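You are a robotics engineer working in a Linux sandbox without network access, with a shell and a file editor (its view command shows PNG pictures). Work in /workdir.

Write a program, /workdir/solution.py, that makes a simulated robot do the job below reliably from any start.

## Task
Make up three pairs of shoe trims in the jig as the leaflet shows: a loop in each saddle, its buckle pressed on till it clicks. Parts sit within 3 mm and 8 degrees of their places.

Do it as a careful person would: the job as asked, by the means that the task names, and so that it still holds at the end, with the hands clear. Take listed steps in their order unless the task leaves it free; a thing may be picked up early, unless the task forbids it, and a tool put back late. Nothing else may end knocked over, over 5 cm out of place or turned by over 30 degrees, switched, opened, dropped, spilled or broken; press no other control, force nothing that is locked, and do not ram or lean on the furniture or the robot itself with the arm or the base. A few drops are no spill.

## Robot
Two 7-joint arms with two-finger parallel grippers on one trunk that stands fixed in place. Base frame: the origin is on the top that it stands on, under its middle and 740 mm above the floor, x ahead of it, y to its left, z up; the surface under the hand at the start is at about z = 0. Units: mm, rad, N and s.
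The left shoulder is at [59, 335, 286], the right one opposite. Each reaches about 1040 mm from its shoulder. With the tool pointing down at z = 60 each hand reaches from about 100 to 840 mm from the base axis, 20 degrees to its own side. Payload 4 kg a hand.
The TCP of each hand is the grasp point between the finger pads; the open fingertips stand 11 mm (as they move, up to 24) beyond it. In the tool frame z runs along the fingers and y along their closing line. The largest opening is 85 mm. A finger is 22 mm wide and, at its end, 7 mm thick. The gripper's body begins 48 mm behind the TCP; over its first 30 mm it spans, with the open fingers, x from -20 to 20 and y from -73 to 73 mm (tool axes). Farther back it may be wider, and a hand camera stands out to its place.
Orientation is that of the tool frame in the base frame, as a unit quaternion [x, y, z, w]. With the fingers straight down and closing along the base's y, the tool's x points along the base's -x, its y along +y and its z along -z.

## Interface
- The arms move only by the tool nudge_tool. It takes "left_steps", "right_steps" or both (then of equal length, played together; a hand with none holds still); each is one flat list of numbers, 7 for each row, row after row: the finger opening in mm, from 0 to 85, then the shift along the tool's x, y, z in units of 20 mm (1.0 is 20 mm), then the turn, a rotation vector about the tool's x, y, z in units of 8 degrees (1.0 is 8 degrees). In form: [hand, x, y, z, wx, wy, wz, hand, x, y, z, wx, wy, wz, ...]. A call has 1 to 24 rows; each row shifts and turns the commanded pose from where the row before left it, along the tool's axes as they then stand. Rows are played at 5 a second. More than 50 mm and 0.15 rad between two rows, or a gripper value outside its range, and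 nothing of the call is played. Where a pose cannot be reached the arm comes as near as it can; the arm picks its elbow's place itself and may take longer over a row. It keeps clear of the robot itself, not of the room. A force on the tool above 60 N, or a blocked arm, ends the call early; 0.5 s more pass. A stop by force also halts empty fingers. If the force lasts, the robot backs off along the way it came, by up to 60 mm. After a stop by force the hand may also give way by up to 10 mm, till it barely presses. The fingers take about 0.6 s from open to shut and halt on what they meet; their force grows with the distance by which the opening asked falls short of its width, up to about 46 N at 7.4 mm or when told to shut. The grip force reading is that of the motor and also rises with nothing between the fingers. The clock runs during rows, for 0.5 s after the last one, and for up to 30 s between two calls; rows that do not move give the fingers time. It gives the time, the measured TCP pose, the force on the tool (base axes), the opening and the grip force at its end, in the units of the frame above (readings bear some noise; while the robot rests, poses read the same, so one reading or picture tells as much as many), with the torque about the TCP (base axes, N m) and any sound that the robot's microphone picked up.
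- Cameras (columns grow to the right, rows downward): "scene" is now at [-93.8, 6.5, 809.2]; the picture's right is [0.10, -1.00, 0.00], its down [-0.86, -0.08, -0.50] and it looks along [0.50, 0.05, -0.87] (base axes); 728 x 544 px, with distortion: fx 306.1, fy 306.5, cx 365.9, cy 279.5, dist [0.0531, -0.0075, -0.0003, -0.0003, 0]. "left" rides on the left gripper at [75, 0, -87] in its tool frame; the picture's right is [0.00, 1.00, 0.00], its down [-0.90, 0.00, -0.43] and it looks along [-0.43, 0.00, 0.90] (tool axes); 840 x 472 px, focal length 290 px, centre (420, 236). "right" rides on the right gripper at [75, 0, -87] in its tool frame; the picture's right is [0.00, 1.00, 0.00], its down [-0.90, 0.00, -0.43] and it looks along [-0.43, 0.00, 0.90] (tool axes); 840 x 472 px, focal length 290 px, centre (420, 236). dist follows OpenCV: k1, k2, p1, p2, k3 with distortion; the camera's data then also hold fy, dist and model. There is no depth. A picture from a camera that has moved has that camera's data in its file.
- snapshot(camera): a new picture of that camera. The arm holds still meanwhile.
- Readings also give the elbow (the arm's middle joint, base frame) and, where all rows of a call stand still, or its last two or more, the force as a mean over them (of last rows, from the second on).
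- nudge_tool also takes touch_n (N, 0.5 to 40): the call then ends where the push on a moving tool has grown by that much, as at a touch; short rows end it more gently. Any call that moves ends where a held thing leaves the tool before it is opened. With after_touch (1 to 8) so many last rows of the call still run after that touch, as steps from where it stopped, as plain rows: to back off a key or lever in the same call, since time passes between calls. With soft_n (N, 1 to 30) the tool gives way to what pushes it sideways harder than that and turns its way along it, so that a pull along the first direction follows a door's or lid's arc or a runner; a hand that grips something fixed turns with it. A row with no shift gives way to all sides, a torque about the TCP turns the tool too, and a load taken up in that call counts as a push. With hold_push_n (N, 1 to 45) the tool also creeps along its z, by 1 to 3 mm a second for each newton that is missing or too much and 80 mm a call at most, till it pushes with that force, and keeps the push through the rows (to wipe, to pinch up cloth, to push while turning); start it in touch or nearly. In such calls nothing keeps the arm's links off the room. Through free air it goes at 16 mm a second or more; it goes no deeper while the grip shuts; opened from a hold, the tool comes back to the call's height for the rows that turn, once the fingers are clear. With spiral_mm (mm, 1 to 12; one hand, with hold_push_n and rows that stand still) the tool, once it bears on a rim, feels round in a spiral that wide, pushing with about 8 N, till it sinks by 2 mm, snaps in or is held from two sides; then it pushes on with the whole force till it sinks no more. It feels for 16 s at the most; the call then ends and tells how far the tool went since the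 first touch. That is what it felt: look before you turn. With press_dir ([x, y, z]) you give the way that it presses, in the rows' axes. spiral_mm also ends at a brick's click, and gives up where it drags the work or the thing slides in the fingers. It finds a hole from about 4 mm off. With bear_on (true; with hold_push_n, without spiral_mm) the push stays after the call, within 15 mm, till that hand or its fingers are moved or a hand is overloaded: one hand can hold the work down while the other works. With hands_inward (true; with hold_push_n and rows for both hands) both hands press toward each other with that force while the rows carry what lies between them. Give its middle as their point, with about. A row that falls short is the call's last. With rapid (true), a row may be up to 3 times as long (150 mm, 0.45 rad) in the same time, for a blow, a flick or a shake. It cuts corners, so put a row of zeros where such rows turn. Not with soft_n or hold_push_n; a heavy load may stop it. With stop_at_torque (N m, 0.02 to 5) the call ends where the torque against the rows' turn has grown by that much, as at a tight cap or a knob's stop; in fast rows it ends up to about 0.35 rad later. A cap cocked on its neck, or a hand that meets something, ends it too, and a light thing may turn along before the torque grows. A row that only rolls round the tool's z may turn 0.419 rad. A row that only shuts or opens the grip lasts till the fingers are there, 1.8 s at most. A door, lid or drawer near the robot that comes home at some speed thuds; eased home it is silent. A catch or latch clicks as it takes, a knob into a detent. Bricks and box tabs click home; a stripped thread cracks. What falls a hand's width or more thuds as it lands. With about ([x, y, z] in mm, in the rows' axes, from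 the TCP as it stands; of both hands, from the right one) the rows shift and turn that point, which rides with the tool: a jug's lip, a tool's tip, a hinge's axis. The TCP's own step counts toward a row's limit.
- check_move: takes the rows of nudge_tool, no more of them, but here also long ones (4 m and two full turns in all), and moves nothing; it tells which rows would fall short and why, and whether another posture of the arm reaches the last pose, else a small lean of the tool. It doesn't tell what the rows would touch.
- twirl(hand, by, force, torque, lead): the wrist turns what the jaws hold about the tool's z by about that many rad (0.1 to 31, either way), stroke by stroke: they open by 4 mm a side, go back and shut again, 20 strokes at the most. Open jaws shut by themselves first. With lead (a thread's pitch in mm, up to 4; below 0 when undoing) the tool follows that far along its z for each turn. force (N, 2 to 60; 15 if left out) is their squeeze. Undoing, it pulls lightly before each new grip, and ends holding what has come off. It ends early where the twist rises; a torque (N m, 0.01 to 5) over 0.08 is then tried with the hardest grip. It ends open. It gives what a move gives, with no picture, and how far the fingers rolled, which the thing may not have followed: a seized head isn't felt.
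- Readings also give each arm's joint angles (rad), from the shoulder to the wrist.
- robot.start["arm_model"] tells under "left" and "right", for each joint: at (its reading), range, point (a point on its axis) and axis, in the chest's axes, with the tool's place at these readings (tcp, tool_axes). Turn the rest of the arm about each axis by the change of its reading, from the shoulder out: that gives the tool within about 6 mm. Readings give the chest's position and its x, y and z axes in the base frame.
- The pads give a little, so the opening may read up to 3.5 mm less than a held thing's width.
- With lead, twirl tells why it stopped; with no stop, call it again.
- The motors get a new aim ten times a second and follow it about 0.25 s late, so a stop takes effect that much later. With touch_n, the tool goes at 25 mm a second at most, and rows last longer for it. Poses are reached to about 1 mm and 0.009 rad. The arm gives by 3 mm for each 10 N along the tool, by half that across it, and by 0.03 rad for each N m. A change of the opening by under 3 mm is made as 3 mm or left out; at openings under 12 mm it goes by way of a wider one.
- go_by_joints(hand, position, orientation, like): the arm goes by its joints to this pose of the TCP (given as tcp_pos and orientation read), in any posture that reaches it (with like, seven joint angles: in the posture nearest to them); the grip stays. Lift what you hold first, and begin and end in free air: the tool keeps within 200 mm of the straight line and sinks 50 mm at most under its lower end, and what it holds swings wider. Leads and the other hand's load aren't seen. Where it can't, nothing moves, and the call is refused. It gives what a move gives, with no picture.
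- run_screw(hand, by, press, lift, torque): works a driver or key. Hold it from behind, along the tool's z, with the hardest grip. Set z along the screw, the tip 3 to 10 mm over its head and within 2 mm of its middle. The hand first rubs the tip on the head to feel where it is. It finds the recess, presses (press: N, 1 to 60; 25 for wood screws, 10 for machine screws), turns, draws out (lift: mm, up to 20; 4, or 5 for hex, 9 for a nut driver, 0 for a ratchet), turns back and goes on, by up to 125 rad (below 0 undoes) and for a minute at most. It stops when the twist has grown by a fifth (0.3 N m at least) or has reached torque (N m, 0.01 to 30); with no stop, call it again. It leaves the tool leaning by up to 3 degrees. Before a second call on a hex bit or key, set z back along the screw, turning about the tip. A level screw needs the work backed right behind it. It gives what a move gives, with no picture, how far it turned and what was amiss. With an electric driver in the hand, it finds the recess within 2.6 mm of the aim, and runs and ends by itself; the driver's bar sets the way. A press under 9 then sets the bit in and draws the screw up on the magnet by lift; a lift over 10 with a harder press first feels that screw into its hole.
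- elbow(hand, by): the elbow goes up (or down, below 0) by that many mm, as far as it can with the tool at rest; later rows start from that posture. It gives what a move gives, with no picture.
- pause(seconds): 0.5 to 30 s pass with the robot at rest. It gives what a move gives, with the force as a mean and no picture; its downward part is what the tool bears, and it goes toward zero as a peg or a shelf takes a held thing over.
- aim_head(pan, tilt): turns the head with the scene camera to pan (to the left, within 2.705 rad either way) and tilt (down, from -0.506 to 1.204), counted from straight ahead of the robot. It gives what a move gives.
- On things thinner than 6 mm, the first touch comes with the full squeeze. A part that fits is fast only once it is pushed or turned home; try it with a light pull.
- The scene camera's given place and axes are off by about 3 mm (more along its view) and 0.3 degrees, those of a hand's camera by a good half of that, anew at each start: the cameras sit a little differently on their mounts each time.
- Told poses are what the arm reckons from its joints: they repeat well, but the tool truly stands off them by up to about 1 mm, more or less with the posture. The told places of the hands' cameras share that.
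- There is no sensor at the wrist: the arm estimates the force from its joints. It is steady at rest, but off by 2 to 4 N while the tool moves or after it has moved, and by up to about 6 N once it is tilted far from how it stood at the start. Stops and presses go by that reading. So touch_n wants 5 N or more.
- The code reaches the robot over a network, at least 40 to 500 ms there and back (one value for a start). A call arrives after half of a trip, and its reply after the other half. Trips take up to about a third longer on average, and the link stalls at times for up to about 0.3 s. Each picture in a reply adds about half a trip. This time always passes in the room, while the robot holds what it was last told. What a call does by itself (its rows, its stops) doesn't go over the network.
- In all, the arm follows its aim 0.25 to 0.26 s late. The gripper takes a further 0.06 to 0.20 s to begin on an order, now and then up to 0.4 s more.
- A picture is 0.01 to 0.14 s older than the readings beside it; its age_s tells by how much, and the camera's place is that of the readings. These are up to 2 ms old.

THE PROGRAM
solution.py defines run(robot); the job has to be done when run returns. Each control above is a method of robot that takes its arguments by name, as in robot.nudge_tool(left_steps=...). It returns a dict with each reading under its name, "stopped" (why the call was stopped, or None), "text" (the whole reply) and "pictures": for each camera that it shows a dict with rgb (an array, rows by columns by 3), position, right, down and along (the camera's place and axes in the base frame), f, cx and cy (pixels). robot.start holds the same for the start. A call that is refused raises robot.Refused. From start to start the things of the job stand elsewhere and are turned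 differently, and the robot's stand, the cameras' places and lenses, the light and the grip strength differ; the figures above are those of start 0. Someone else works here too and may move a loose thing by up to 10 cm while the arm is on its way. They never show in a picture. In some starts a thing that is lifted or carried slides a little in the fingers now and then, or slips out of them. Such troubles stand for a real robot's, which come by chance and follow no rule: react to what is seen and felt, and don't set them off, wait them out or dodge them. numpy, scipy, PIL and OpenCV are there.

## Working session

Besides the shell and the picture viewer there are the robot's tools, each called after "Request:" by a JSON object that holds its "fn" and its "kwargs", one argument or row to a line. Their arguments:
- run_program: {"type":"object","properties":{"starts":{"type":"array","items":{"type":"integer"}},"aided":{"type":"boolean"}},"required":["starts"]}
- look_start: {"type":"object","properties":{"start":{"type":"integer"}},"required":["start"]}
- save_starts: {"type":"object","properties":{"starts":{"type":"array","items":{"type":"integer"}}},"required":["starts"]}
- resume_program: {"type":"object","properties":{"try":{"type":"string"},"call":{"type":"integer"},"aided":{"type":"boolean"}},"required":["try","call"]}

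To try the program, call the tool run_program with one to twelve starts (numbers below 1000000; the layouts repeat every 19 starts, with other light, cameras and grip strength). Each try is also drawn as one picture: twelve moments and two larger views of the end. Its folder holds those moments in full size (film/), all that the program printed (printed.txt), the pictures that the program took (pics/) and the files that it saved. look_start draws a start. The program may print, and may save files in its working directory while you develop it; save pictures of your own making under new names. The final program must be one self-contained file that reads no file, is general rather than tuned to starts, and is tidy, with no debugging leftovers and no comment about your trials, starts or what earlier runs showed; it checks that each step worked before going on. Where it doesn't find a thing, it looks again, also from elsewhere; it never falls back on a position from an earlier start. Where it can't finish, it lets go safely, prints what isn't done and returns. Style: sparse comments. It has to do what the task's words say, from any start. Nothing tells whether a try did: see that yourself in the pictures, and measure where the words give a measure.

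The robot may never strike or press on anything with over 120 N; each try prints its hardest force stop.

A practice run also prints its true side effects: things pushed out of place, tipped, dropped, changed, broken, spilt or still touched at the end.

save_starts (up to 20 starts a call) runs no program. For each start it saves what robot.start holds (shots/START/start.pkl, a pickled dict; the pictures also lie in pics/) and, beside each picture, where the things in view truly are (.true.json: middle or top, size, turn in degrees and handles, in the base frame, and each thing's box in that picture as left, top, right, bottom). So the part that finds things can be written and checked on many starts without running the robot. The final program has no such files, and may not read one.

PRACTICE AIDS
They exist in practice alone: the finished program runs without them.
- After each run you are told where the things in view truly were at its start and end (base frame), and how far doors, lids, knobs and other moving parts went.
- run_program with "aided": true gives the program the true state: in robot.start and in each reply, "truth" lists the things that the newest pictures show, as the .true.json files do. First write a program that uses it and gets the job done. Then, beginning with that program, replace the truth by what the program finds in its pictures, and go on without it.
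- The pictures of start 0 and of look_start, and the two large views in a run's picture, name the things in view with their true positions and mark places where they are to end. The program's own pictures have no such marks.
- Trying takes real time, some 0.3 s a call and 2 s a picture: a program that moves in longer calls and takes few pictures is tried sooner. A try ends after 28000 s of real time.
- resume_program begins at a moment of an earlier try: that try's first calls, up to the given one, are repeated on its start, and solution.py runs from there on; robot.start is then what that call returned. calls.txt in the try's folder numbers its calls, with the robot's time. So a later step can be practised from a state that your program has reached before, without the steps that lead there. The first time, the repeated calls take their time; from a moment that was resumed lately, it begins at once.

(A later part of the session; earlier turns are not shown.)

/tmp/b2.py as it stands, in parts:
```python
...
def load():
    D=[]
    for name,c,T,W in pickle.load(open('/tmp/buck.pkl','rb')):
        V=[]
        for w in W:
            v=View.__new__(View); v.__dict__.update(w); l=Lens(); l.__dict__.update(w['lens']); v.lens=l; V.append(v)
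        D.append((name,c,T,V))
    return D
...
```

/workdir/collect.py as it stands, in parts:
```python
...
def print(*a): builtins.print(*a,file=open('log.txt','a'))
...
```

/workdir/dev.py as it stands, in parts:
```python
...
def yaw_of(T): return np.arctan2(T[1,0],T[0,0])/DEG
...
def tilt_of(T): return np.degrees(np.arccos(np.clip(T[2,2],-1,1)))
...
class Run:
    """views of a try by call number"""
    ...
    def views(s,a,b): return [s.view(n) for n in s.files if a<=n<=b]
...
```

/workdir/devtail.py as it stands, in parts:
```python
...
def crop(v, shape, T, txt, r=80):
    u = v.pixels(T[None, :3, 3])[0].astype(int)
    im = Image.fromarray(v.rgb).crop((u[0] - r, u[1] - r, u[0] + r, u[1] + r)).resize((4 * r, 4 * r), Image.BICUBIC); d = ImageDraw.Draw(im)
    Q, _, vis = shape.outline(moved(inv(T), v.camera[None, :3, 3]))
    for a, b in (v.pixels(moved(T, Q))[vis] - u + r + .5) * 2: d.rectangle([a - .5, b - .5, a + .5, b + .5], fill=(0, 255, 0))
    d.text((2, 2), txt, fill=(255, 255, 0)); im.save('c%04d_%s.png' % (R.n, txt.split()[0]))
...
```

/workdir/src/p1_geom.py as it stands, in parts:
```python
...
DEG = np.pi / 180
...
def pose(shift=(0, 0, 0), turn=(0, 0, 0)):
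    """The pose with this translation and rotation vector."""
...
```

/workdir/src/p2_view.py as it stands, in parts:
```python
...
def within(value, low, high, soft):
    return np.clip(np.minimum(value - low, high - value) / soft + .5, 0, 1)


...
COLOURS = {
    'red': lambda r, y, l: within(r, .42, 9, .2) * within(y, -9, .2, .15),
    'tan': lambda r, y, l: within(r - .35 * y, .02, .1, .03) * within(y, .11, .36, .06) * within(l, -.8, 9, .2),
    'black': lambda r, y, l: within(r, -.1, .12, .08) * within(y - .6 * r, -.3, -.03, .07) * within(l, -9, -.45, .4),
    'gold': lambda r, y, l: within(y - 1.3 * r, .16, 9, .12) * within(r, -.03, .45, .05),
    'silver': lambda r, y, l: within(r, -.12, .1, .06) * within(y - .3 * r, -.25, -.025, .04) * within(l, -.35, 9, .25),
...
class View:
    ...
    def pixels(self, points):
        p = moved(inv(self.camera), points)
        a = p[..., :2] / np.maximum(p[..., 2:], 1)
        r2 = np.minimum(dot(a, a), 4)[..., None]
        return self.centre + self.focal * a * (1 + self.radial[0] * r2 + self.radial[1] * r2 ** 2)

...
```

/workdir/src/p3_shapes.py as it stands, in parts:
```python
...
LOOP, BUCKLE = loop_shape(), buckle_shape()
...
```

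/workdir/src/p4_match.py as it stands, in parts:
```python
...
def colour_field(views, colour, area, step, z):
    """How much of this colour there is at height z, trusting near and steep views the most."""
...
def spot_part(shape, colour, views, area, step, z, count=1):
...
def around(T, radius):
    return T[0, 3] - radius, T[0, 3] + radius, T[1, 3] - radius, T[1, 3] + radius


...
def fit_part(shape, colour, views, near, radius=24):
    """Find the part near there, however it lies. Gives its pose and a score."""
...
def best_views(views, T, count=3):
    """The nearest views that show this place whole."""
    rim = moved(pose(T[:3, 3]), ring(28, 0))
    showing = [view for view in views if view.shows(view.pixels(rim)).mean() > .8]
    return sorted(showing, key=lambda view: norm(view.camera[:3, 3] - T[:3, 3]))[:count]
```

```bash
cd /workdir; ls; ls runs 2>/dev/null | tail -20; cat cz; ./cz 032_start47 2>&1 | tail -70
```

```text
al
an
bak
base.py
ch
collect.py
cz
dev.py
devtail.py
ed.py
ex1.py
ex10.py
ex11.py
ex12.py
ex13.py
ex2.py
ex3.py
ex4.py
ex5.py
ex6.py
ex7.py
ex8.py
ex9.py
exhead.py
g1.py
g1b.py
g2.py
g2b.py
g2m.py
geo.py
jig0.pkl
lg
mk.sh
pics
runs
shots
solution.py
src
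start0
v
vt.py
027_start9
028_start1
028_start13
028_start16
028_start2
028_start6
028_start8
028_start9
029_start0
030_start0
031_start0
032_start39
032_start40
032_start44
032_start46
032_start47
032_start51
032_start54
033_start39
034_start39
#!/bin/sh
# story without the plain successes
./ch $1 ${2:-0} ${3:-99999} 999 ${5:-200} | grep -vE '^#[0-9]+ [a-zA-Z]+ \[[^]]*\] y\S+ t\S+ i:[0-9.]+( t[0-9]+ e\[[^]]*\][0-9]+)? p:[LR] w29/[0-9]+ insT sitsT( pressT)?( sitsT\*? A[0-9]+)? *$' | head -${4:-70}
S 
#65 blackL [369 119 12] y117 t11 i:0.90 t13 e[0 1 1]12 F:pick1387 
#128 tanL [131 255 6] y100 t2 i:0.84 t1 e[-0 -0 0]0 p:R w29/12 CHAOS (([-83, 138, 6 ]), -42, 0) S sitsT* A9 
#206 blackL [263 174 6] y-167 t1 i:0.81 t0 e[-0 0 1 ]0 p:L w66/0 laid [480 340 6] y0 t0 
#251 redL [400 261 12] y8 t12 i:0.87 t12 e[-0 0 0]13 p:L w66/5 laid [480 340 6] y30 t0 
#272 redL [480 340 6] y30 t0 i:0.95 t0 e[-0 0 0]0 p:L w29/1 insT sitsT* A6 
#414 blackB [81 -207 22] y166 t0 i:0.51 t0 e[-0 -0 -0]0 p:R w29/48 laid [300 -180 4] y-150 t0 
#437 blackB [300 -180 4] y-150 t0 i:0.57 t0 e[-1 -0 -0]0 p:R w29/0 CHAOS (([41, -125, 5 ]), 9, 0) S sitsT* A3 
#492 blackB [301 -75 4] y-171 t0 i:0.60 t0 e[-0 -0 -0]0 F:shove1347 SHOVE  [286 -69 4] 
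#508 blackB [286 -69 4] y-171 t0 i:0.55 t0 e[-1 -0 -0]0 F:pick1387 
#522 blackB [290 -69 4] y12 t0 i:0.55 t0 e[-1 -0 -0]0 F:shove1347 SHOVE  [323 -70 4] 
#536 blackB [323 -70 4] y12 t0 i:0.53 t0 e[-1 -0 -0]0 F:shove1347 SHOVE  [303 -70 5] 
#551 blackB [303 -70 5] y-167 t0 i:0.50 t0 e[-0 -0 -0]0 F:shove1347 SHOVE  [322 -72 4] 
#566 blackB [322 -72 4] y14 t0 i:0.60 t0 e[-0 -0 -0]0 F:shove1347 SHOVE  [302 -71 4] 
#579 blackB [302 -71 4] y15 t0 i:0.61 t0 e[-0 0 -0]0 F:shove1347 SHOVE  [383 -54 4] 
#631 silverB [104 -91 22] y169 t0 i:0.54 t0 e[-0 1 -0]0 p:L w29/0 CHAOS (([-4, -95, 22 ]), 95, 45) S sitsT* A2 
#687 silverB [186 545 24] y90 t39 i:False 
#692 silverB [186 545 24] y90 t39 i:False S sitsT* A2 S sitsT* A2 
#761 silverB [181 475 17] y-4 t30 i:False 
#765 silverB [181 475 17] y-4 t30 i:False 
#770 silverB [188 548 15] y163 t150 i:False 
#776 silverB [259 -17 29] y86 t103 i:False S sitsT* A2 S sitsT* A2 
#856 silverB [179 -6 25] y99 t86 i:False 
#864 silverB [179 -6 25] y99 t86 i:False S sitsT* A2 
#907 silverB [178 57 28] y101 t82 i:False S sitsT* A2 
#953 silverB [471 578 33] y106 t75 i:False 
#959 silverB [187 545 25 ] y90 t40 i:False 
#963 silverB [184 472 18] y114 t134 i:False 
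#967 silverB [177 -0 30] y94 t97 i:False 
#978 goldB [92 -150 22] y170 t0 i:0.57 t0 e[-0 1 -0]0 p:L w29/0 insT sitsT pressT sitsT* A1 S sitsT* A1 S sitsT* A1 
#1100 silverB None sitsT* A1 S sitsT* A1 
#1148 silverB [262 -16 26] y81 t107 i:False S sitsT* A1 
#1188 silverB [164 76 26] y89 t117 i:False S sitsT* A1 
#1228 silverB [-16 41 26 ] y164 t38 i:False S sitsT* A1 
#1272 silverB [475 542 27] y177 t96 i:False S sitsT* A1 S sitsT* A1 
#1354 silverB None sitsT* A1 
END calls 1366 time 2619 real 2690 cpu 287 rss 308
```

```bash
cd /workdir; ls runs/032_start47 | head -20; ls runs/032_start47/pics | wc -l;  ls runs/032_start47/pics | sed -n 150,200p | tr '\n' ' '; ./lg 032_start47 631 700 60 220
```

```text
all.txt
c0054_held.png
c0056_held.png
c0093_held.png
c0095_held.png
c0117_held.png
c0119_held.png
c0195_held.png
c0197_held.png
c0219_held.png
c0239_held.png
c0242_held.png
c0266_held.png
c0286_held.png
c0289_held.png
c0319_held.png
c0321_held.png
c0355_held.png
c0357_held.png
c0392_held.png
982
1114_left.png 1116_left.json 1116_left.png 1118_left.json 1118_left.png 1120_left.json 1120_left.png 1122_left.json 1122_left.png 1124_left.json 1124_left.png 1126_left.json 1126_left.png 1128_left.json 1128_left.png 112_left.json 112_left.png 1130_left.json 1130_left.png 1132_left.json 1132_left.png 1135_right.json 1135_right.png 1137_right.json 1137_right.png 1139_right.json 1139_right.png 1141_right.json 1141_right.png 1143_right.json 1143_right.png 1145_right.json 1145_right.png 1147_right.json 1147_right.png 1149_right.json 1149_right.png 1153_left.json 1153_left.png 1155_left.json 1155_left.png 1157_left.json 1157_left.png 1159_left.json 1159_left.png 115_left.json 115_left.png 1161_left.json 1161_left.png 1163_left.json 1163_left.png  #631 press True
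#631 t1176 choose silver buckle [104.5 -91.4 22.6] y169.1 t0.0
 #636 inspect left 0.54 [104.6 -90.2 22.7] y168.4 t0.0 err [-0.4 1.8 -0.3] -0.6 tilt 0
 #643 lower h 0.2 [104.6 -90.2 44.3] y168.4 t180.0 off [-0.5 0. ] F [1.9, 1.8, 1.0]
 #645 pick left w29 lean 0
 #650 CHAOS f 0.44 at [166.9 -40.5 106.3] now (array([-4.8, -95.9, 22. ]), 95.0, 45)
 #651 held w17.7 None | was  [-0.5 0.1 21.8] pitch 0.1 roll -0.1 
 #651 deliver False
#676 t1241 SURVEY 2 rests; gold b 0.41 [93 -150 23]; silver b 0.34 [187 545 25]; silver b 0.26 [184 479 20]; silver b 0.16 [179 42 30]
 #683 sits True buckle 0 [0.4 -0.2 -0.2] y-0.4 t0.0 err [0.6 0.4 -0.2] -0.9 tilt 0
 #683 sits True buckle 1 [0.8 0.2 0.4] y-0.3 t0.0 err [0.4 0.7 0.4] -0.8 tilt 0
 #685 sits True buckle 2 [0.6 0.3 0.7] y0.8 t0.0 err [-0.2 0.8 0.7] 0.3 tilt 0
 #687 sits True buckle 3 [0.2 -0. -0.6] y-0.1 t0.0 err [0.2 1.3 -0.6] -0.7 tilt 0
 #687 sits True loop 4 [-0.1 -0. -0.6] y0.3 t0.0 err [-0.4 1.2 -0.6] -0.2 tilt 0
 #687 sits True loop 5 [0.1 0.9 0.8] y-0.1 t0.0 err [-0.9 2.2 0.8] -0.6 tilt 0
#687 t1273 AUDIT missing [('buckle', 4), ('buckle', 5)]
#687 t1273 choose silver buckle [186.9 545.1 24.9] y90.9 t39.7
 #692 inspect left False
 #692 pick None
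#692 t1284 choose silver buckle [186.9 545.1 24.9] y90.9 t39.7
 #697 inspect left False
 #697 pick None
```

```bash
cd /workdir; ./cz 032_start44 | head -50; grep -n "stopped" runs/032_start44/log.txt | grep -v "left the tool" | head -20 | cut -c1-260; cat dev.py
```

```text
S 
#113 tanL [389 304 7 ] y39 t2 i:0.88 t1 e[-0 0 0]0 p:L w29/2 CHAOS (([71, 227, 9 ]), -148, 6) S 
#208 redL [426 39 6] y94 t0 i:0.93 t1 e[-0 0 0]0 p:L w66/1 laid [420 180 6] y180 t0 
#229 redL [420 180 6] y180 t0 i:0.91 t0 e[-0 -0 -0 ]0 p:L w29/0 insT sitsT* A6 
#407 silverB [252 -188 22] y163 t0 i:0.52 t0 e[1 -0 -0]0 p:R w29/6 60N insT sitsT LEFT pressT 
#443 goldB [306 -329 22] y168 t0 i:0.52 t0 e[1 -0 -0]0 p:R w29/0 CHAOS (([-1, -297, 11 ]), -13, 180) S 
#488 goldB [312 -299 10] y168 t0 i:0.43 t180 e[1 -0 -1]180 p:R w55/0 laid [440 -300 3] y120 t180 
#514 goldB [440 -300 3] y120 t180 i:0.44 t180 e[1 -0 -1]180 p:R w29/60 REF REF F:lay_aside1401 REF REF F:lay_aside1401 REF REF F:lay_aside1401 REF REF F:lay_aside1401 REF REF REF F:lay_aside1401 F:put
#557 goldB [441 -300 3] y118 t180 i:0.42 t180 e[1 -1 -1]180 p:R w29/60 REF REF REF F:lay_aside1401 REF REF F:lay_aside1401 REF REF F:lay_aside1401 REF REF F:lay_aside1401 REF REF 60N F:lay_aside1401 F
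#602 goldB [441 -299 3] y122 t180 i:0.43 F:pick1387 
#623 goldB [440 -298 3] y125 t180 i:False S 
#653 goldB [431 -200 3] y126 t180 i:0.48 t180 e[1 -1 -1]180 p:R w55/0 laid [440 -180 3] y150 t180 
#680 goldB [440 -180 3] y150 t180 i:0.46 t180 e[2 -0 -1]180 p:R w55/0 laid [140 60 3] y-60 t180 
#707 goldB [140 60 3] y-60 t180 i:0.48 t180 e[1 -0 -1]180 p:R w55/0 laid [140 -60 3] y0 t180 
#733 goldB [140 -60 3] y0 t180 i:0.44 p:R w55/0 laid [300 -460 3] y30 t180 
#759 goldB [300 -460 3] y30 t180 i:0.44 t180 e[1 -1 -1]180 p:R w29/60 REF REF REF F:lay_aside1401 REF REF F:lay_aside1401 REF REF F:lay_aside1401 REF REF REF laid [400 -420 4] y60 t0 
#805 goldB [400 -420 4] y60 t0 i:0.49 t180 e[0 -1 -1]180 p:R w29/60 REF REF REF F:lay_aside1401 REF REF laid [140 -140 4] y180 t0 
#843 goldB [140 -140 4] y180 t0 i:0.63 t0 e[-0 0 -0]0 p:L w29/0 CHAOS (([-103, -108, 8 ]), 168, 27) S sitsT* A1 
#895 goldB [207 -108 8] y168 t27 i:0.58 t26 e[-0 0 0]27 p:L w55/3 laid [420 180 4] y-90 t0 sitsT* A1 
#928 goldB [420 180 4] y-90 t0 i:0.48 t0 e[-0 0 -0]0 p:L w29/0 CHAOS (([-20, -35, 21]), -173, 152) S sitsT* A1 
#982 goldB [291 -33 22] y7 t145 i:0.42 t150 e[-0 0 1]152 F:pick1387 
#1000 goldB [289 -33 22] y5 t150 i:0.45 t151 e[-0 0 0]152 p:L w55/1 laid [420 300 3] y-90 t180 
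#1026 goldB [420 300 3] y-90 t180 i:0.57 p:L w29/60 REF REF REF F:lay_aside1401 REF REF F:lay_aside1401 REF REF laid [320 340 4] y150 t0 
#1065 goldB [320 340 4] y150 t0 i:0.49 F:pick1387 
#1086 goldB [304 378 3] y171 t180 i:0.30 F:pick1376 
#1101 goldB [303 378 3] y171 t180 i:0.28 p:L w55/0 laid [480 300 3] y-120 t180 
#1126 goldB [480 300 3] y-120 t180 i:0.49 p:L w29/60 REF laid [440 140 4] y90 t0 
END calls 1203 time 2429 real 2289 cpu 174 rss 308
96:   #297 nudge_tool 38 stopped: None heard: snap
106:   #319 nudge_tool 10 stopped: stopped in row 3 (right hand): it sank and bears again, or is held from two sides; the commanded pose is now the measured one heard: None
111:   #333 nudge_tool 30 stopped: None heard: snap
125:   #370 nudge_tool 30 stopped: None heard: snap
138:   #405 nudge_tool 22 stopped: None heard: snap
147:   #426 nudge_tool 10 stopped: stopped in row 3 (right hand): the force on the tool passed its limit at 60 N (the readings are from after the stop); the commanded pose is now the me heard: None
152:   #441 nudge_tool 38 stopped: None heard: snap
178:   #539 go_by_joints  stopped: stopped (right hand): the arm was blocked (hand on something outside); the commanded pose is now the measured one heard: None
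182:   #542 go_by_joints  stopped: stopped (right hand): the force on the tool passed its limit at 63 N (the readings are from after the stop); the commanded pose is now the measured on heard: None
186:   #545 go_by_joints  stopped: stopped (right hand): the force on the tool passed its limit at 64 N (the readings are from after the stop); the commanded pose is now the measured on heard: None
190:   #548 go_by_joints  stopped: stopped (right hand): the force on the tool passed its limit at 66 N (the readings are from after the stop); the commanded pose is now the measured on heard: None
211:   #587 go_by_joints  stopped: stopped (right hand): the arm was blocked (hand on something outside); the commanded pose is now the measured one heard: None
215:   #590 go_by_joints  stopped: stopped (right hand): the force on the tool passed its limit at 66 N (the readings are from after the stop); the commanded pose is now the measured on heard: None
219:   #593 go_by_joints  stopped: stopped (right hand): the arm was blocked (hand on something outside); the commanded pose is now the measured one heard: None
223:   #596 go_by_joints  stopped: stopped (right hand): the force on the tool passed its limit at 60 N (the readings are from after the stop); the commanded pose is now the measured on heard: None
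284:   #792 go_by_joints  stopped: stopped (right hand): the force on the tool passed its limit at 63 N (the readings are from after the stop); the commanded pose is now the measured on heard: None
418:   #1193 nudge_tool 30 stopped: None heard: snap
import os; os.environ['OMP_NUM_THREADS']='1'
import pickle,time,glob,json,sys
from PIL import Image,ImageDraw
for f in sorted(glob.glob('/workdir/src/p[0-9]*.py')): exec(compile(open(f).read(),f,'exec'))
np.set_printoptions(precision=2,suppress=True,linewidth=200)
cv2.setNumThreads(1)
def yaw_of(T): return np.arctan2(T[1,0],T[0,0])/DEG
def dataset(n,cal=True):
    d=pickle.load(open(glob.glob(f'/workdir/runs/01[45]_start{n}/data.pkl')[-1] if n!=13 else '/workdir/runs/015_start13/data.pkl','rb'))
    d['lens']={a:Lens() for a in('left','right')}
    for k in('cal','survey','close'):
        vs=[]
        for p in d[k]:
            v=View(p,d['lens'][p['arm']],p['width']); v.p=p; v.arm=p['arm']; vs.append(v)
        d[k]=vs
    for a,l in d['lens'].items(): l.learn_table([v for v in d['cal']+d['survey'] if v.arm==a])
    f=f'/tmp/cal{n}.pkl'
    if cal and os.path.exists(f):
        c=pickle.load(open(f,'rb')); d['jig']=c['jig']
        for a in d['lens']: d['lens'][a].offset=c[a]
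    return d
SETS=[0,1,3,4,7,8,9,11,12,13,16,17,18]
def draw(v,shape,T,r=60,s=3,txt='',centre=None,col=(0,255,0)):
    u=v.pixels(T[None,:3,3] if centre is None else np.array([centre],float))[0].astype(int)
    im=Image.fromarray(v.rgb).crop((u[0]-r,u[1]-r,u[0]+r,u[1]+r)).resize((2*r*s,2*r*s),Image.BICUBIC); dr=ImageDraw.Draw(im)
    P,_,vis=shape.outline(moved(inv(T),v.camera[None,:3,3])); uv=(v.pixels(moved(T,P))[vis]-u+r+.5)*s
    for a,b in uv: dr.rectangle([a-.5,b-.5,a+.5,b+.5],fill=col)
    dr.text((2,2),txt,fill=(255,255,0)); return im
def tilt_of(T): return np.degrees(np.arccos(np.clip(T[2,2],-1,1)))
def closeups(d):
    out={}
    for v in d['close']: out.setdefault(tuple(v.p['target']),[]).append(v)
    return [(next(t for t in d['things'] if tuple(t['centre'])==k),vs) for k,vs in out.items()]
KINDS={'slotted loop':(LOOP,('red','tan','black')),'pronged buckle':(BUCKLE,('gold','silver','black'))}
def true_colour(t,V):
    sh,cs=KINDS[t['name']]; T=pose(t['centre'],Z*t['yaw']*DEG)[None]
    return cs[int(np.argmax([coloured(sh,c,V,T)[0] for c in cs]))]
def err(T,t): return T[:3,3]-t['centre'],(yaw_of(T)-t['yaw']+90)%180-90,tilt_of(T)-t['tilt']
class Run:
    """views of a try by call number"""
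    def __init__(s,name):
        s.dir=f'/workdir/runs/{name}/'
        calls=[int(l.split()[0]) for l in open(s.dir+'calls.txt') if l.split()[-1]=='snapshot']
        for l in open(s.dir+'log.txt'):
            if 'REFUSED' in l: k=int(l.split()[1]); calls=[c+(c>=k) for c in calls]
        files=sorted((f for f in os.listdir(s.dir+'pics') if f.endswith('.png') and not f.startswith('000')),key=lambda f:int(f.split('_')[0]))
        assert len(calls)==len(files),(len(calls),len(files))
        s.files=dict(zip(calls,files)); s.lens={a:Lens() for a in('left','right')}
        s.w={}; last={'l':85,'r':85}; rows={}
        for l in open(s.dir+'all.txt'):
            p=l.split(); rows[int(p[0])]=(p[2],float(p[p.index('w')+1]))
        for n in range(1,max(calls)+1):
            if n in rows: last[rows[n][0]]=rows[n][1]
            if n in s.files: s.w[n]=last[s.files[n].split('_')[1][0]]
        f=f'/tmp/lens_{name}.pkl'
        if os.path.exists(f): s.lens,s.jigs=pickle.load(open(f,'rb')); return
        s.jigs={}
        for a,l in s.lens.items():
            ns=[n for n in calls if a in s.files[n]]
            V=[s.view(n) for n in ns[:4]]; l.learn_table([s.view(n) for n in ns[:9]])
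            jig=spot_fixture(JIG,V,(100,520,-500,400),2,np.arange(-2,3)*DEG)[0][1]
            s.jigs[a],sc=calibrate(l,V,jig)
        pickle.dump((s.lens,s.jigs),open(f,'wb'))
    def view(s,n):
        f=s.files[n]; p=json.load(open(s.dir+'pics/'+f[:-3]+'json')); p['rgb']=np.array(Image.open(s.dir+'pics/'+f).convert('RGB'))
        a=f.split('_')[1][:-4]; v=View(p,s.lens[a],s.w[n]); v.arm=a; v.n=n; return v
    def views(s,a,b): return [s.view(n) for n in s.files if a<=n<=b]
def rebuild(name,a,b):
    """room from the survey views of a try"""
    r=Run(name); st=pickle.load(open(f'/workdir/shots/{int(name.split("start")[1])%19}/start.pkl','rb'))
    sc=View(st['pictures']['scene'],Lens()); sc.lens.learn_table([sc]); jig=r.jigs['right']; room=Room(sc,jig); V=r.views(a,b); jy=int(jig[1,3]); area=(20,580,max(jy-560,-800),min(jy+560,800))
    room.find_rests(V,area); room.find_parts(V,area); room.find_clutter(V,area)
    class F: start=st
    return r,room,[Arm(F,'left'),Arm(F,'right')],V
def plan_image(room,area,s=2):
    h=room.heights(); im=np.dstack([np.clip(h*6,0,255)]*3); im[room.clutter>0,0]=160
    i,j=index(np.array([area[0],area[2]])); im=im[i:i+area[1]-area[0],j:j+area[3]-area[2]][::-1,::-1]
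    return Image.fromarray(im.astype('u1')).resize((im.shape[1]*s,im.shape[0]*s),0)
```

```bash
cd /workdir; awk '$1>=526 && $1<=600' runs/032_start44/all.txt | cut -c1-170; ./lg 032_start44 526 556 40 200
```

```text
526 go_by r [473.9, -271.3, 295.3] F [0.1, -0.1, -1.9] w 42.9 0.1    
527 go_by r [495.4, -338.5, 290.3] F [1.0, 0.1, 0.5] w 42.5 0.0    
528 go_by r [452.2, -320.5, 96.6] F [0.0, -1.6, 1.2] w 42.5 0.1    
531 nudge r [452.2, -319.9, 37.8] F [-0.8, -0.9, 2.2] w 42.5 0.1 42.0 {'touch_n': 15}  
532 nudge r [452.1, -319.8, 21.6] F [0.2, -1.8, 0.9] w 42.5 0.1 42.0 {'touch_n': 6}  
533 nudge r [452.2, -319.8, 21.8] F [0.4, -1.8, 1.2] w 28.9 54.9 17.0   
534 nudge r [451.3, -320.2, 97.8] F [0.9, -2.6, -0.5] w 28.9 54.9 17.0   
536 go_by r [554.1, -364.4, 336.3] F [-1.3, 1.0, -0.5] w 28.9 55.1    
539 go_by r [723.0, -196.1, 421.4] F [-7.9, -2.1, 3.1] w 28.9 55.1    stopped (rigwas blocked (hand on something outside); the commanded pose 
542 go_by r [722.2, -152.3, 422.6] F [-4.1, 0.7, -0.5] w 28.9 54.6    stopped (rige on the tool passed its limit at 63 N (the readings are fro
545 go_by r [722.2, -147.7, 424.0] F [-6.1, 0.3, 0.7] w 28.9 54.7    stopped (rige on the tool passed its limit at 64 N (the readings are fro
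548 go_by r [720.3, -149.5, 424.7] F [-4.7, 0.0, 0.6] w 28.9 55.0    stopped (rige on the tool passed its limit at 66 N (the readings are fro
552 go_by r [565.6, -168.5, 363.8] F [-0.8, 1.7, -0.6] w 28.9 54.7    
553 go_by r [452.0, -320.3, 97.3] F [0.8, -2.1, 0.0] w 28.9 54.8    
554 nudge r [451.9, -320.0, 37.3] F [1.2, -0.3, 1.2] w 28.9 54.8 17.0 {'touch_n': 15}  
555 nudge r [451.9, -320.1, 21.5] F [-0.2, -2.6, 6.1] w 28.9 54.5 17.0 {'touch_n': 6}  
556 nudge r [451.9, -320.1, 21.5] F [0.3, -2.3, 1.5] w 37.7 0.0 37.0   
557 nudge r [452.0, -319.4, 94.4] F [0.2, -1.8, -0.4] w 37.7 0.1 37.0   
558 go_by r [455.8, -285.8, 163.1] F [1.3, 0.6, -0.9] w 37.7 0.0    
559 go_by r [449.7, -295.9, 104.4] F [0.1, 1.4, -0.2] w 37.7 0.0    
561 go_by r [412.6, -317.2, 99.1] F [1.1, 0.1, -0.5] w 37.7 0.0    
563 go_by r [415.1, -304.6, 124.5] F [1.3, -0.7, -2.9] w 37.7 0.1    
564 go_by r [441.8, -289.6, 104.3] F [1.8, -1.2, -1.5] w 37.7 0.0    
566 go_by r [423.3, -313.8, 122.7] F [1.8, -0.8, -2.0] w 37.7 0.1    
567 go_by r [451.3, -306.1, 104.6] F [-0.8, -0.6, -1.3] w 37.7 0.1    
569 nudge r [451.1, -305.9, 104.6] F [-0.7, -0.6, -1.3] w 41.4 0.1 42.0   
570 go_by r [555.8, -316.7, 172.2] F [-1.2, 0.2, -1.1] w 41.4 0.1    
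571 go_by r [537.3, -352.1, 138.3] F [0.9, -1.2, 0.4] w 41.4 0.0    
572 go_by r [453.4, -318.7, 96.6] F [1.2, -1.7, 1.1] w 41.4 0.0    
575 nudge r [452.9, -318.9, 37.1] F [-0.4, -0.8, 1.2] w 41.4 0.0 42.0 {'touch_n': 15}  
576 nudge r [452.8, -318.3, 22.0] F [0.0, -2.4, 0.9] w 41.4 0.2 42.0 {'touch_n': 6}  
577 nudge r [452.8, -318.4, 21.9] F [-0.4, -1.2, 1.0] w 28.9 54.9 17.0   
578 nudge r [453.1, -318.4, 98.0] F [0.1, -1.5, 0.6] w 28.9 54.7 17.0   
580 go_by r [535.7, -353.5, 430.6] F [-0.9, 2.0, -1.1] w 28.9 55.2    
583 go_by r [704.0, -202.4, 605.4] F [-2.2, 1.6, -0.5] w 28.9 54.3    
587 go_by r [718.7, -219.9, 631.0] F [-11.1, -4.1, 0.2] w 28.9 55.0    stopped (rigwas blocked (hand on something outside); the commanded pose 
590 go_by r [718.1, -208.8, 645.9] F [-4.9, 2.9, 0.6] w 28.9 54.3    stopped (rige on the tool passed its limit at 66 N (the readings are fro
593 go_by r [718.8, -211.2, 648.0] F [-12.7, 6.7, 1.4] w 28.9 54.7    stopped (rigwas blocked (hand on something outside); the commanded pose 
596 go_by r [719.3, -208.6, 642.0] F [-6.6, -0.2, -1.4] w 28.9 54.3    stopped (rige on the tool passed its limit at 60 N (the readings are fro
597 go_by r [606.7, -232.5, 388.1] F [-1.0, 1.3, 0.5] w 28.9 54.8    
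598 go_by r [452.4, -318.1, 97.8] F [0.7, -1.3, -0.4] w 28.9 55.0    
599 nudge r [452.6, -318.6, 37.3] F [0.3, -1.7, 1.2] w 28.9 54.5 17.0 {'touch_n': 15}  
600 nudge r [452.7, -317.8, 22.7] F [0.6, -2.7, 0.6] w 28.9 55.4 17.0 {'touch_n': 6}  stopped in r: the force on the tool changed by as much as was asked; the
 #532 lower h -0.3 [452.2 -320.2 21.9] y118.3 t120.0 off [-0.1 0.4] F [0.2, -1.8, 0.9]
 #534 pick right w29 lean 60
 #535 held w28.9  [-4.5 -0.1 27.8] pitch -119.9 roll 0.0 | was  [-4.5 -0.1 27.8] pitch -119.9 roll 0.0 err [0.8 -2. 0. ] -2.7 tilt 180
 REFUSED 537 go_by_joints [508. -98.1 360.5] right [0.8 0.5 0. 1.2 0.6 1.6 0.5] it found no way there; nothing moved
 REFUSED 538 go_by_joints [869.4 -153.5 553. ] right [0.2 0.5 0. 1.2 1.6 -0. 0. ] it found no way there; nothing moved
 #539 go_by_joints stopped: stopped (right hand): the arm was blocked (hand on something outside); the commanded pose is now the measured one 
 #539 FAIL lay_aside 1401 right [440.1 -172.8 42.9] y90.0 t122.1 at [723. -196.1 421.4] w 28.9
 REFUSED 540 go_by_joints [456.6 -413.6 293.5] right [0.5 0.2 -0. 2.2 1.2 1.1 0.8] it found no way there; nothing moved
 REFUSED 541 go_by_joints [750.6 -218.9 368.1] right [0.2 0.4 0. 1.7 1.7 0. 0.3] it found no way there; nothing moved
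 #542 go_by_joints stopped: stopped (right hand): the force on the tool passed its limit at 63 N (the readings are from after the stop); the commanded pose is now the measured on 
 #542 FAIL lay_aside 1401 right [456.5 -413.7 42.9] y120.0 t122.1 at [722.2 -152.3 422.6] w 28.9
 REFUSED 543 go_by_joints [370.7 15.3 356.1] right [1.1 0.6 -0. 1.1 0.5 1.8 0.4] it found no way there; nothing moved
 REFUSED 544 go_by_joints [786.4 -62.2 479.9] right [0.5 0.5 -0. 1.3 1.2 0.5 0.2] it found no way there; nothing moved
 #545 go_by_joints stopped: stopped (right hand): the force on the tool passed its limit at 64 N (the readings are from after the stop); the commanded pose is now the measured on 
 #545 FAIL lay_aside 1401 right [140.1 -52.8 42.9] y90.0 t122.1 at [722.2 -147.7 424. ] w 28.9
 REFUSED 546 go_by_joints [536.6 -350.4 263.6] right [0.4 0.4 -0. 1.8 0.8 1.1 0.8] it found no way there; nothing moved
 REFUSED 547 go_by_joints [764.7 -253.8 380.7] right [0.2 0.4 -0. 1.7 1.4 0.2 0.4] it found no way there; nothing moved
 #548 go_by_joints stopped: stopped (right hand): the force on the tool passed its limit at 66 N (the readings are from after the stop); the commanded pose is now the measured on 
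 #548 FAIL lay_aside 1401 right [400.1 -412.8 42.9] y90.0 t122.1 at [720.3 -149.5 424.7] w 28.9
 REFUSED 549 go_by_joints [431.5 -305.1 223.4] right [-0.2 0.4 -0. 1.8 -0.4 1.2 -0.5] it found no way there; nothing moved
 REFUSED 550 go_by_joints [703. -466.1 320.6] right [-0.1 0.4 -0. 1.7 0.7 0.3 -0.1] it found no way there; nothing moved
 REFUSED 551 go_by_joints [780.9 -326.6 419.9] right [-0.1 0.4 -0.1 1.6 1.2 -0.1 0. ] it found no way there; nothing moved
 #551 FAIL lay_aside 1401 right [439.9 -187.2 42.9] y-90.0 t122.1 at [720.3 -149.5 424.7] w 28.9
 #555 lower h -0.1 [452.1 -319.8 21.6] y118.4 t119.9 off [-0.2 -0.3] F [-0.2, -2.6, 6.1]
```

```bash
cd /workdir; ls runs/032_start44 | grep -v '^c0\|^c1'; ls runs/032_start44/film; sed -n 520,545p runs/032_start44/calls.txt | cut -c1-200; cat runs/032_start44/printed.txt | head
```

```text
all.txt
calls.txt
film
film.png
log.txt
pics
printed.txt
solution.py
00_0s.png
01_55s.png
02_128s.png
03_234s.png
04_377s.png
05_584s.png
06_844s.png
07_1042s.png
08_1290s.png
09_1678s.png
10_2070s.png
11_2429s.png
520 1060.3 s go_by_joints
521 1062.5 s go_by_joints
522 1062.8 s snapshot
523 1066.9 s go_by_joints
524 1067.1 s snapshot
525 1070.3 s nudge_tool
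526 1072.5 s go_by_joints
527 1080.2 s go_by_joints
528 1082.4 s go_by_joints
529 1082.7 s check_move
530 1082.9 s snapshot
531 1086.1 s nudge_tool
532 1088.5 s nudge_tool
533 1090.2 s nudge_tool
534 1092.3 s nudge_tool
535 1092.6 s snapshot
536 1095.3 s go_by_joints
537 1098.7 s go_by_joints
538 1101.6 s go_by_joints
539 1103.7 s go_by_joints
540 1105.8 s go_by_joints
541 1108.5 s go_by_joints
542 1111.8 s go_by_joints
543 1114.9 s nudge_tool
544 1117.6 s nudge_tool
545 1119.8 s nudge_tool
All six trims are made up.
```

View /workdir/runs/032_start44/film/07_1042s.png

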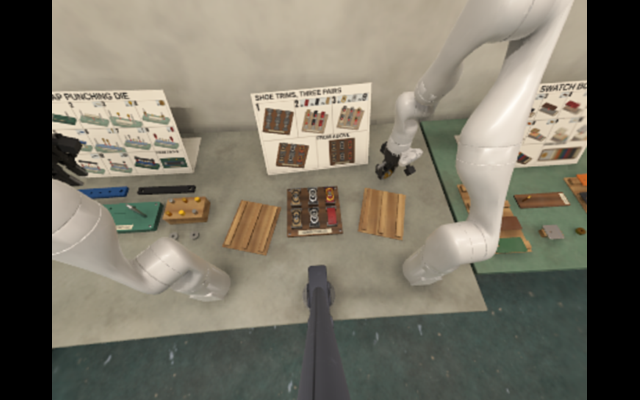

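```bash
cd /workdir; python - <<'E'
import json,glob
for n in range(19):
    t=json.load(open(glob.glob(f'shots/{n}/pics/*scene*.true.json')[0]))
    t=t if isinstance(t,list) else t.get('things',t)
    print(n,'; '.join('%s %s'%(x['name'][:10],[round(v) for v in x.get('centre',x.get('top',[0]))]) for x in t if x['name'] not in('slotted loop','pronged buckle'))[:260])
E
```

```text
0 leaflet [562, -81, 133]; buckle res [258, -255, 9]; loop rest [285, 194, 9]; gauge peg [355, 416, 45]
1 leaflet [529, 34, 133]; buckle res [203, -116, 9]; punch stan [330, 560, 22]; loop rest [305, 320, 9]
2 leaflet [603, -59, 133]; buckle res [260, -303, 9]; loop rest [319, 159, 9]; leather sw [357, -700, 19]
3 leaflet [509, 7, 133]; loop rest [255, 270, 9]; buckle res [254, -209, 9]; gauge peg [305, 466, 45]
4 buckle res [375, -152, 9]; leaflet [594, 214, 133]; loop rest [291, 348, 9]; gauge peg [355, 516, 45]
5 leaflet [534, -40, 133]; leather sw [307, -700, 19]; buckle res [235, -300, 9]; leather sw [229, -700, 19]
6 leaflet [591, -24, 133]; buckle res [279, -259, 9]; loop rest [258, 224, 9]; gauge peg [355, 416, 45]
7 leaflet [529, -21, 133]; buckle res [306, -209, 9]; loop rest [255, 270, 9]
8 loop rest [372, 347, 9]; leaflet [578, 13, 133]; gauge peg [355, 516, 45]; buckle res [299, -156, 9]
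9 leaflet [548, -22, 133]; loop rest [311, 279, 9]; gauge peg [305, 466, 45]; wide hole  [255, 466, 34]
10 leaflet [580, 68, 133]; loop rest [311, 278, 9]; gauge peg [355, 466, 45]; buckle res [257, -204, 9]
11 leaflet [571, 119, 133]; loop rest [312, 263, 9]; buckle res [239, -164, 9]; gauge peg [355, 466, 45]
12 leaflet [609, 21, 133]; buckle res [238, -285, 9]; loop rest [201, 158, 9]; gauge peg [355, 366, 45]
13 leather sw [123, -950, 19]; leaflet [575, -254, 133]; leather sw [201, -950, 19]; gauge peg [355, 116, 45]
14 leaflet [569, 15, 133]; loop rest [305, 220, 9]; gauge peg [355, 416, 45]; buckle res [239, -231, 9]
15 leaflet [598, 40, 133]; buckle res [284, -144, 9]; loop rest [305, 320, 9]; gauge peg [355, 516, 45]
16 leaflet [522, 20, 133]; gauge peg [305, 466, 45]; fine hole  [305, 510, 34]; wide hole  [255, 466, 34]
17 leaflet [579, -88, 133]; loop rest [305, 223, 9]; buckle res [244, -213, 9]; gauge peg [355, 416, 45]
18 leaflet [580, 127, 133]; loop rest [305, 320, 9]; buckle res [240, -157, 9]; gauge peg [355, 516, 45]
```

```bash
cd /workdir; cat > /tmp/a.py <<'E'
from dev import *
r=Run('032_start47'); V=r.views(652,686)
T=pose([255,-45,22],Z*95*DEG)
vs=best_views(V,T,8)
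im=Image.new('RGB',(1280,640))
for k,v in enumerate(vs):
    u=v.pixels(T[None,:3,3])[0].astype(int); R=53
    c=Image.fromarray(v.rgb).crop((u[0]-R,u[1]-R,u[0]+R,u[1]+R)).resize((320,320),Image.BICUBIC); ImageDraw.Draw(c).text((2,2),str(v.n)); im.paste(c,(k%4*320,k//4*320))
im.save('/tmp/a.png')
for z in (14,22,30):
  print(z,[(round(float(s),2),t[:2,3].round().tolist()) for s,t in spot_part(BUCKLE,'silver',V,around(T,130),2,z,6)])
t,s=fit_part(BUCKLE,'silver',vs[:3],T); print(s,t[:3,3],yaw_of(t),tilt_of(t))
E
PYTHONPATH=. python /tmp/a.py; python -c "
import pickle;s=pickle.load(open('/workdir/shots/0/start.pkl','rb'));print(s['arm_model']['left']['range'])"
```

```text
[[-3.05433, 3.05433], [-2.19911, 2.19911], [-3.05433, 3.05433], [0.03491, 2.53073], [-3.05433, 3.05433], [-2.04204, 2.04204], [-3.05433, 3.05433]]Traceback (most recent call last):
  File "/tmp/a.py", line 1, in <module>
    from dev import *
  File "/workdir/dev.py", line 4, in <module>
    for f in sorted(glob.glob('/workdir/src/p[0-9]*.py')): exec(compile(open(f).read(),f,'exec'))
                                                           ~~~~^^^^^^^^^^^^^^^^^^^^^^^^^^^^^^^^^^
  File "/workdir/src/p1_geom.py", line 8, in <module>
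    import cv2
ModuleNotFoundError: No module named 'cv2'
```

View /tmp/a.png

```text
The path /tmp/a.png does not exist. Please provide a valid path.
```

```bash
cd /workdir; echo $PYTHONPATH; PYTHONPATH=.:$PYTHONPATH python /tmp/a.py
```

```text
14 [(0.22, [313.0, 53.0]), (0.18, [171.0, 49.0]), (0.14, [171.0, 23.0]), (0.14, [285.0, 53.0]), (0.11, [249.0, -23.0]), (0.11, [151.0, 67.0])]
22 [(0.21, [301.0, 49.0]), (0.18, [327.0, 47.0]), (0.14, [259.0, -21.0]), (0.13, [169.0, 53.0]), (0.11, [191.0, -21.0]), (0.11, [173.0, 25.0])]
30 [(0.34, [307.0, 49.0]), (0.22, [257.0, -27.0]), (0.22, [279.0, 45.0]), (0.21, [191.0, -7.0]), (0.2, [191.0, 45.0]), (0.17, [169.0, 59.0])]
0.11007411951976867 [254.78 -43.52  21.61] 95.49992925295199 44.04929988952288
```

View /tmp/a.png

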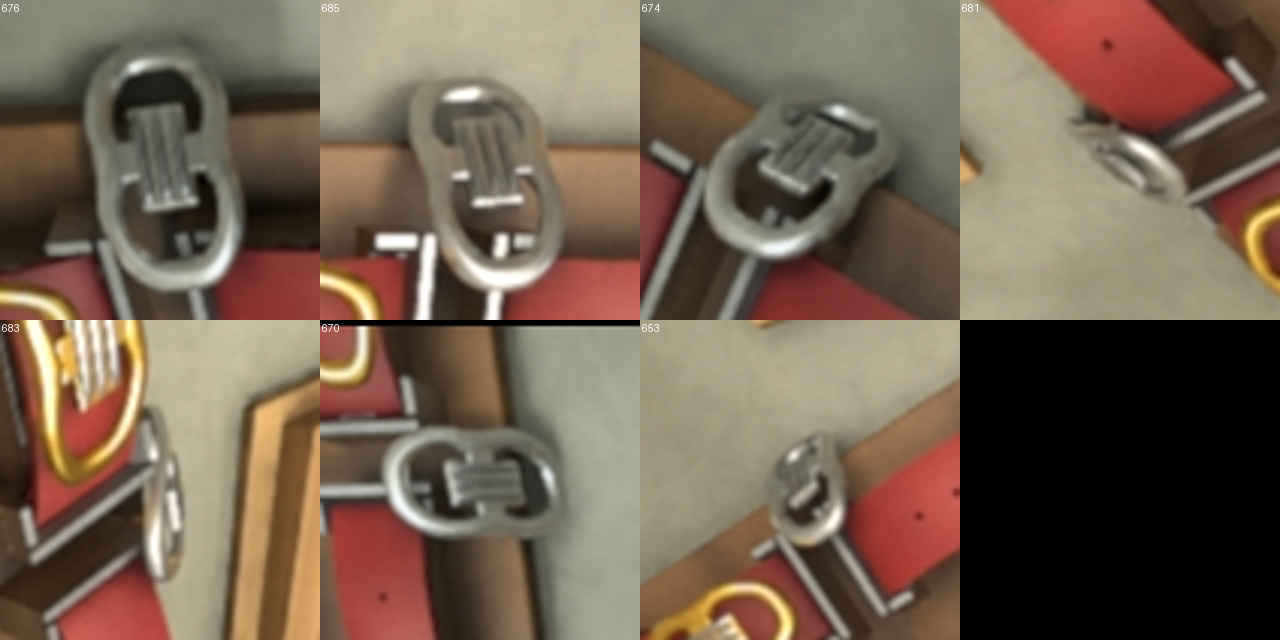

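```bash
cd /workdir; cat > /tmp/a.py <<'E'
from dev import *
r=Run('032_start47'); V=r.views(652,686)
T=pose([255,-45,22],Z*95*DEG)
COLOURS['grey']=lambda r,y,l: within(r,-.12,.1,.06)*within(y-.3*r,-.25,.07,.04)*within(l,-.8,9,.25)
_t=tints
def tints(c): return _t('silver' if c=='grey' else c)
import dev; dev.tints=tints
vs=best_views(V,T,8)
for k in (2,3,4):
  t,s=fit_part(BUCKLE,'grey',vs[:k],T); print(s,t[:3,3],yaw_of(t),tilt_of(t))
tr=pose([167,-40,0])
for z in (20,):
  for s,t in spot_part(BUCKLE,'grey',V,around(tr,130),2,z,10):
    f,sc=fit_part(BUCKLE,'grey',best_views(V,t),t)
    print(round(float(s),2),t[:2,3].round().tolist(),'->',round(sc,2),f[:3,3],round(yaw_of(f)),round(tilt_of(f)))
f=colour_field(V,'grey',around(tr,200),1,20); g=colour_field(V,'silver',around(tr,200),1,20)
Image.fromarray((np.hstack([f[::-1,::-1],g[::-1,::-1]])*255).astype('u1')).resize((1200,600)).save('/tmp/a.png')
E
python /tmp/a.py
```

```text
0.2226326522458527 [254.47 -43.36  21.28] 96.74276701574834 43.11381249629599
0.1688406394296648 [254.67 -43.91  21.76] 95.64339154045967 41.681612398829635
0.18937411306805424 [254.52 -44.24  22.28] 96.11997610570478 45.32764705109979
0.42 [51.0, -72.0] -> 0.05 [ 48.22 -72.14  18.47] 87 147Traceback (most recent call last):
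  File "/tmp/a.py", line 14, in <module>
    f,sc=fit_part(BUCKLE,'grey',best_views(V,t),t)
         ~~~~~~~~^^^^^^^^^^^^^^^^^^^^^^^^^^^^^^^^^
  File "/workdir/src/p4_match.py", line 230, in fit_part
    spots = [spot_part(shape, colour, views, around(near, radius + 45), 1.5, z, 3) for z in (6, 15, 24, 33)]
             ~~~~~~~~~^^^^^^^^^^^^^^^^^^^^^^^^^^^^^^^^^^^^^^^^^^^^^^^^^^^^^^^^^^^^
  File "/workdir/src/p4_match.py", line 61, in spot_part
    field, yaws = colour_field(views, colour, area, step, z), np.arange(0, 180, 12) * DEG
                  ~~~~~~~~~~~~^^^^^^^^^^^^^^^^^^^^^^^^^^^^^^
  File "/workdir/src/p4_match.py", line 39, in colour_field
    return (total / count).astype('f4')
           ^^^^^^^^^^^^^^^^^^^^^^
AttributeError: 'float' object has no attribute 'astype'
```

View /tmp/a.png

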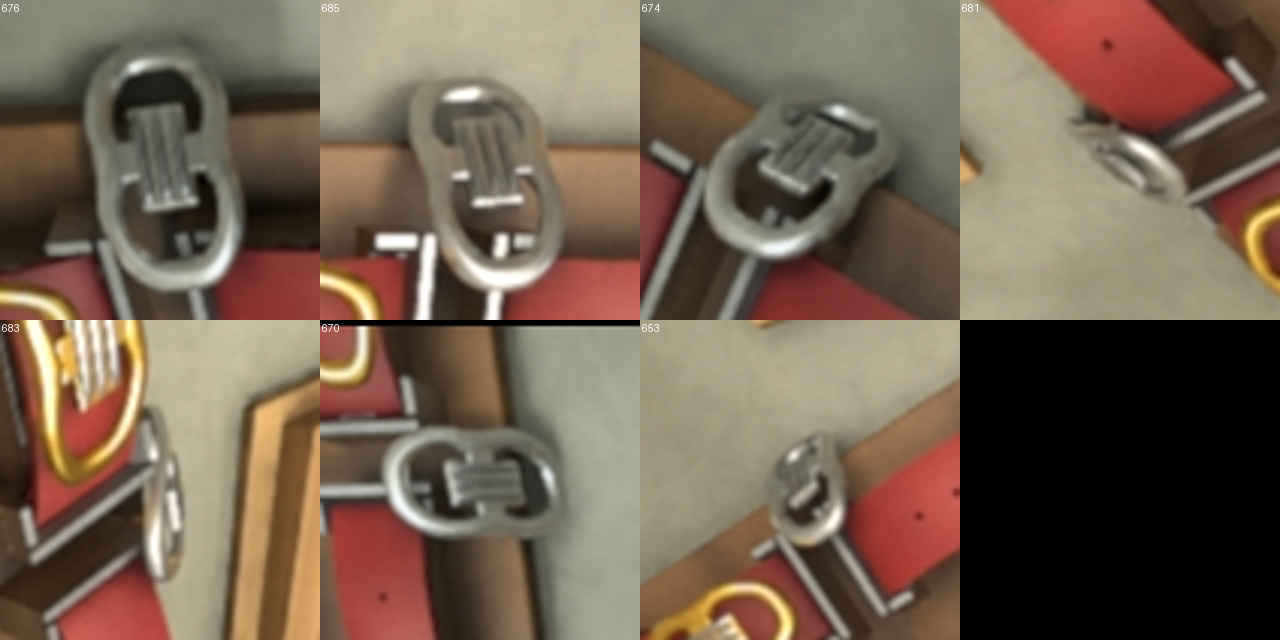

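```bash
cd /workdir; cat ed.py; cat /tmp/t2.py; ./lg 032_start44 650 760 60 160 | grep -v "REFUSED\|lower h\|held w"
```

```text
def sub(path, a, b):
    path='/workdir/src/'+path if not path.startswith('/') else path
    s=open(path).read(); assert s.count(a)==1,(path,a,s.count(a)); open(path,'w').write(s.replace(a,b))
def between(path, a, b, new):
    path='/workdir/src/'+path if not path.startswith('/') else path
    s=open(path).read(); assert s.count(a)==1,(path,a,s.count(a)); i=s.index(a); j=s.index(b,i+1) if b else len(s); open(path,'w').write(s[:i]+new+s[j:])
exec(open('/tmp/pl.py').read().split("if __name__")[0])
N=int(sys.argv[1]); d,room=room_of(N); r=fake(N); arms=[Arm(r,'left'),Arm(r,'right')]
room.loose=[i for i in room.loose if i.shape is BUCKLE and i.score>.45][:3]
print('jig',room.jig[:3,3])
def setq(arm,q): arm.reading=dict(arm.reading); arm.reading[arm.name+'_joint angles']=q
def clear(arm,pts): return lambda tools: gap(room.ceiling,moved(tools,pts))>0
def story(it,k):
    out=f'{it.shape.name} {it.pose[:2,3].round()} y{yaw_of(it.pose):.0f}:'; t0=time.time()
    for step in range(5):
        P=Planner(room,arms,it,k,[]); p=P.grasp(arms,lambda a:0)
        if p is None: out+=' NONE'; break
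        arm,G,w,o,q=p; T=it.pose@G
        Jq=arm.joints; setq(arm,arm.postures(pose([260,590*arm.side,300])@DOWN)[0][0]); rt=arm.route(q,clear(arm,hand_points(o)))
        out+=f' {arm.name[0]}{w:.0f}/{lean(T)/DEG:.0f} r{rt and len(rt)}'
        if P.suits(arm,G): out+=' OK'; break
        pts=np.concatenate([hand_points(w),moved(inv(G),it.shape.box)])
        qs,c=arm.postures(hover(T,pts,upward(T))); setq(arm,qs[np.argmin(np.where(c<np.inf,abs(qs-q).max(1),99))])
        c,tool,q2,pl=P.staging(arm,G,w)
        if c==np.inf: out+=' nostage'; break
        rt=arm.route(q2,clear(arm,pts)); out+=f'>{pl[:2,3].round()} t{tilt_of(tool@inv(G)):.0f}/{lean(tool)/DEG:.0f} r{rt and len(rt)};'
        if rt is None and len(sys.argv)>2: print(arm.joints,q2,clear(arm,pts)(arm.tool_at(np.array([arm.joints,q2]))), gap(room.ceiling,moved(arm.tool_at(np.array([arm.joints,q2])),pts)))
        it.pose=pl; setq(arm,q2)
    print(out,'%.0fs'%(time.time()-t0),flush=True)
rng=np.random.default_rng(0); H=cv2.dilate(np.maximum(room.heights(),room.clutter),disc(30))
for sh,c,n in((BUCKLE,'gold',9),(LOOP,'red',4)):
  for _ in range(n):
    while 1:
        xy=np.array([rng.uniform(80,480),room.jig[1,3]+rng.uniform(-350,350),0])
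        if H[index(xy)]==0: break
    it=Item(sh,c,pose(xy,Z*rng.uniform(0,6.28))@ways_to_lie(sh)[-1]); story(it,2)
#653 t1295 SURVEY 2 rests; gold b 0.56 [431 -200 4]
#653 t1295 choose gold buckle [431. -200.1 3.8] y126.8 t180.0
 #664 inspect right 0.48 [430.5 -200.3 3.8] y126.0 t180.0 err [1.5 -1.3 -1.2] 0.0 tilt 180
 #673 pick right w55 lean 0
 #680 laid [440. -180. 3.8] y150.0 t180.0
 #680 deliver False
#680 t1363 choose gold buckle [440. -180. 3.8] y150.0 t180.0
 #691 inspect right 0.46 [441. -180.5 3.8] y150.5 t180.0 err [2. -0.5 -1.2] 0.5 tilt 180
 #700 pick right w55 lean 0
 #707 laid [140. 60. 3.8] y-60.0 t180.0
 #707 deliver False
#707 t1418 choose gold buckle [140. 60. 3.8] y-60.0 t180.0
 #717 inspect right 0.48 [141.3 59.4 3.8] y-60.0 t180.0 err [1.3 -0.6 -1.2] -0.0 tilt 180
 #726 pick right w55 lean 0
 #733 laid [140. -60. 3.8] y0.0 t180.0
 #733 deliver False
#733 t1468 choose gold buckle [140. -60. 3.8] y0.0 t180.0
 #743 inspect right 0.44 [141.2 -60.7 3.8] y-0.1 t180.0 
 #752 pick right w55 lean 0
 #759 laid [300. -460. 3.8] y30.0 t180.0
 #759 deliver False
#759 t1521 choose gold buckle [300. -460. 3.8] y30.0 t180.0
```

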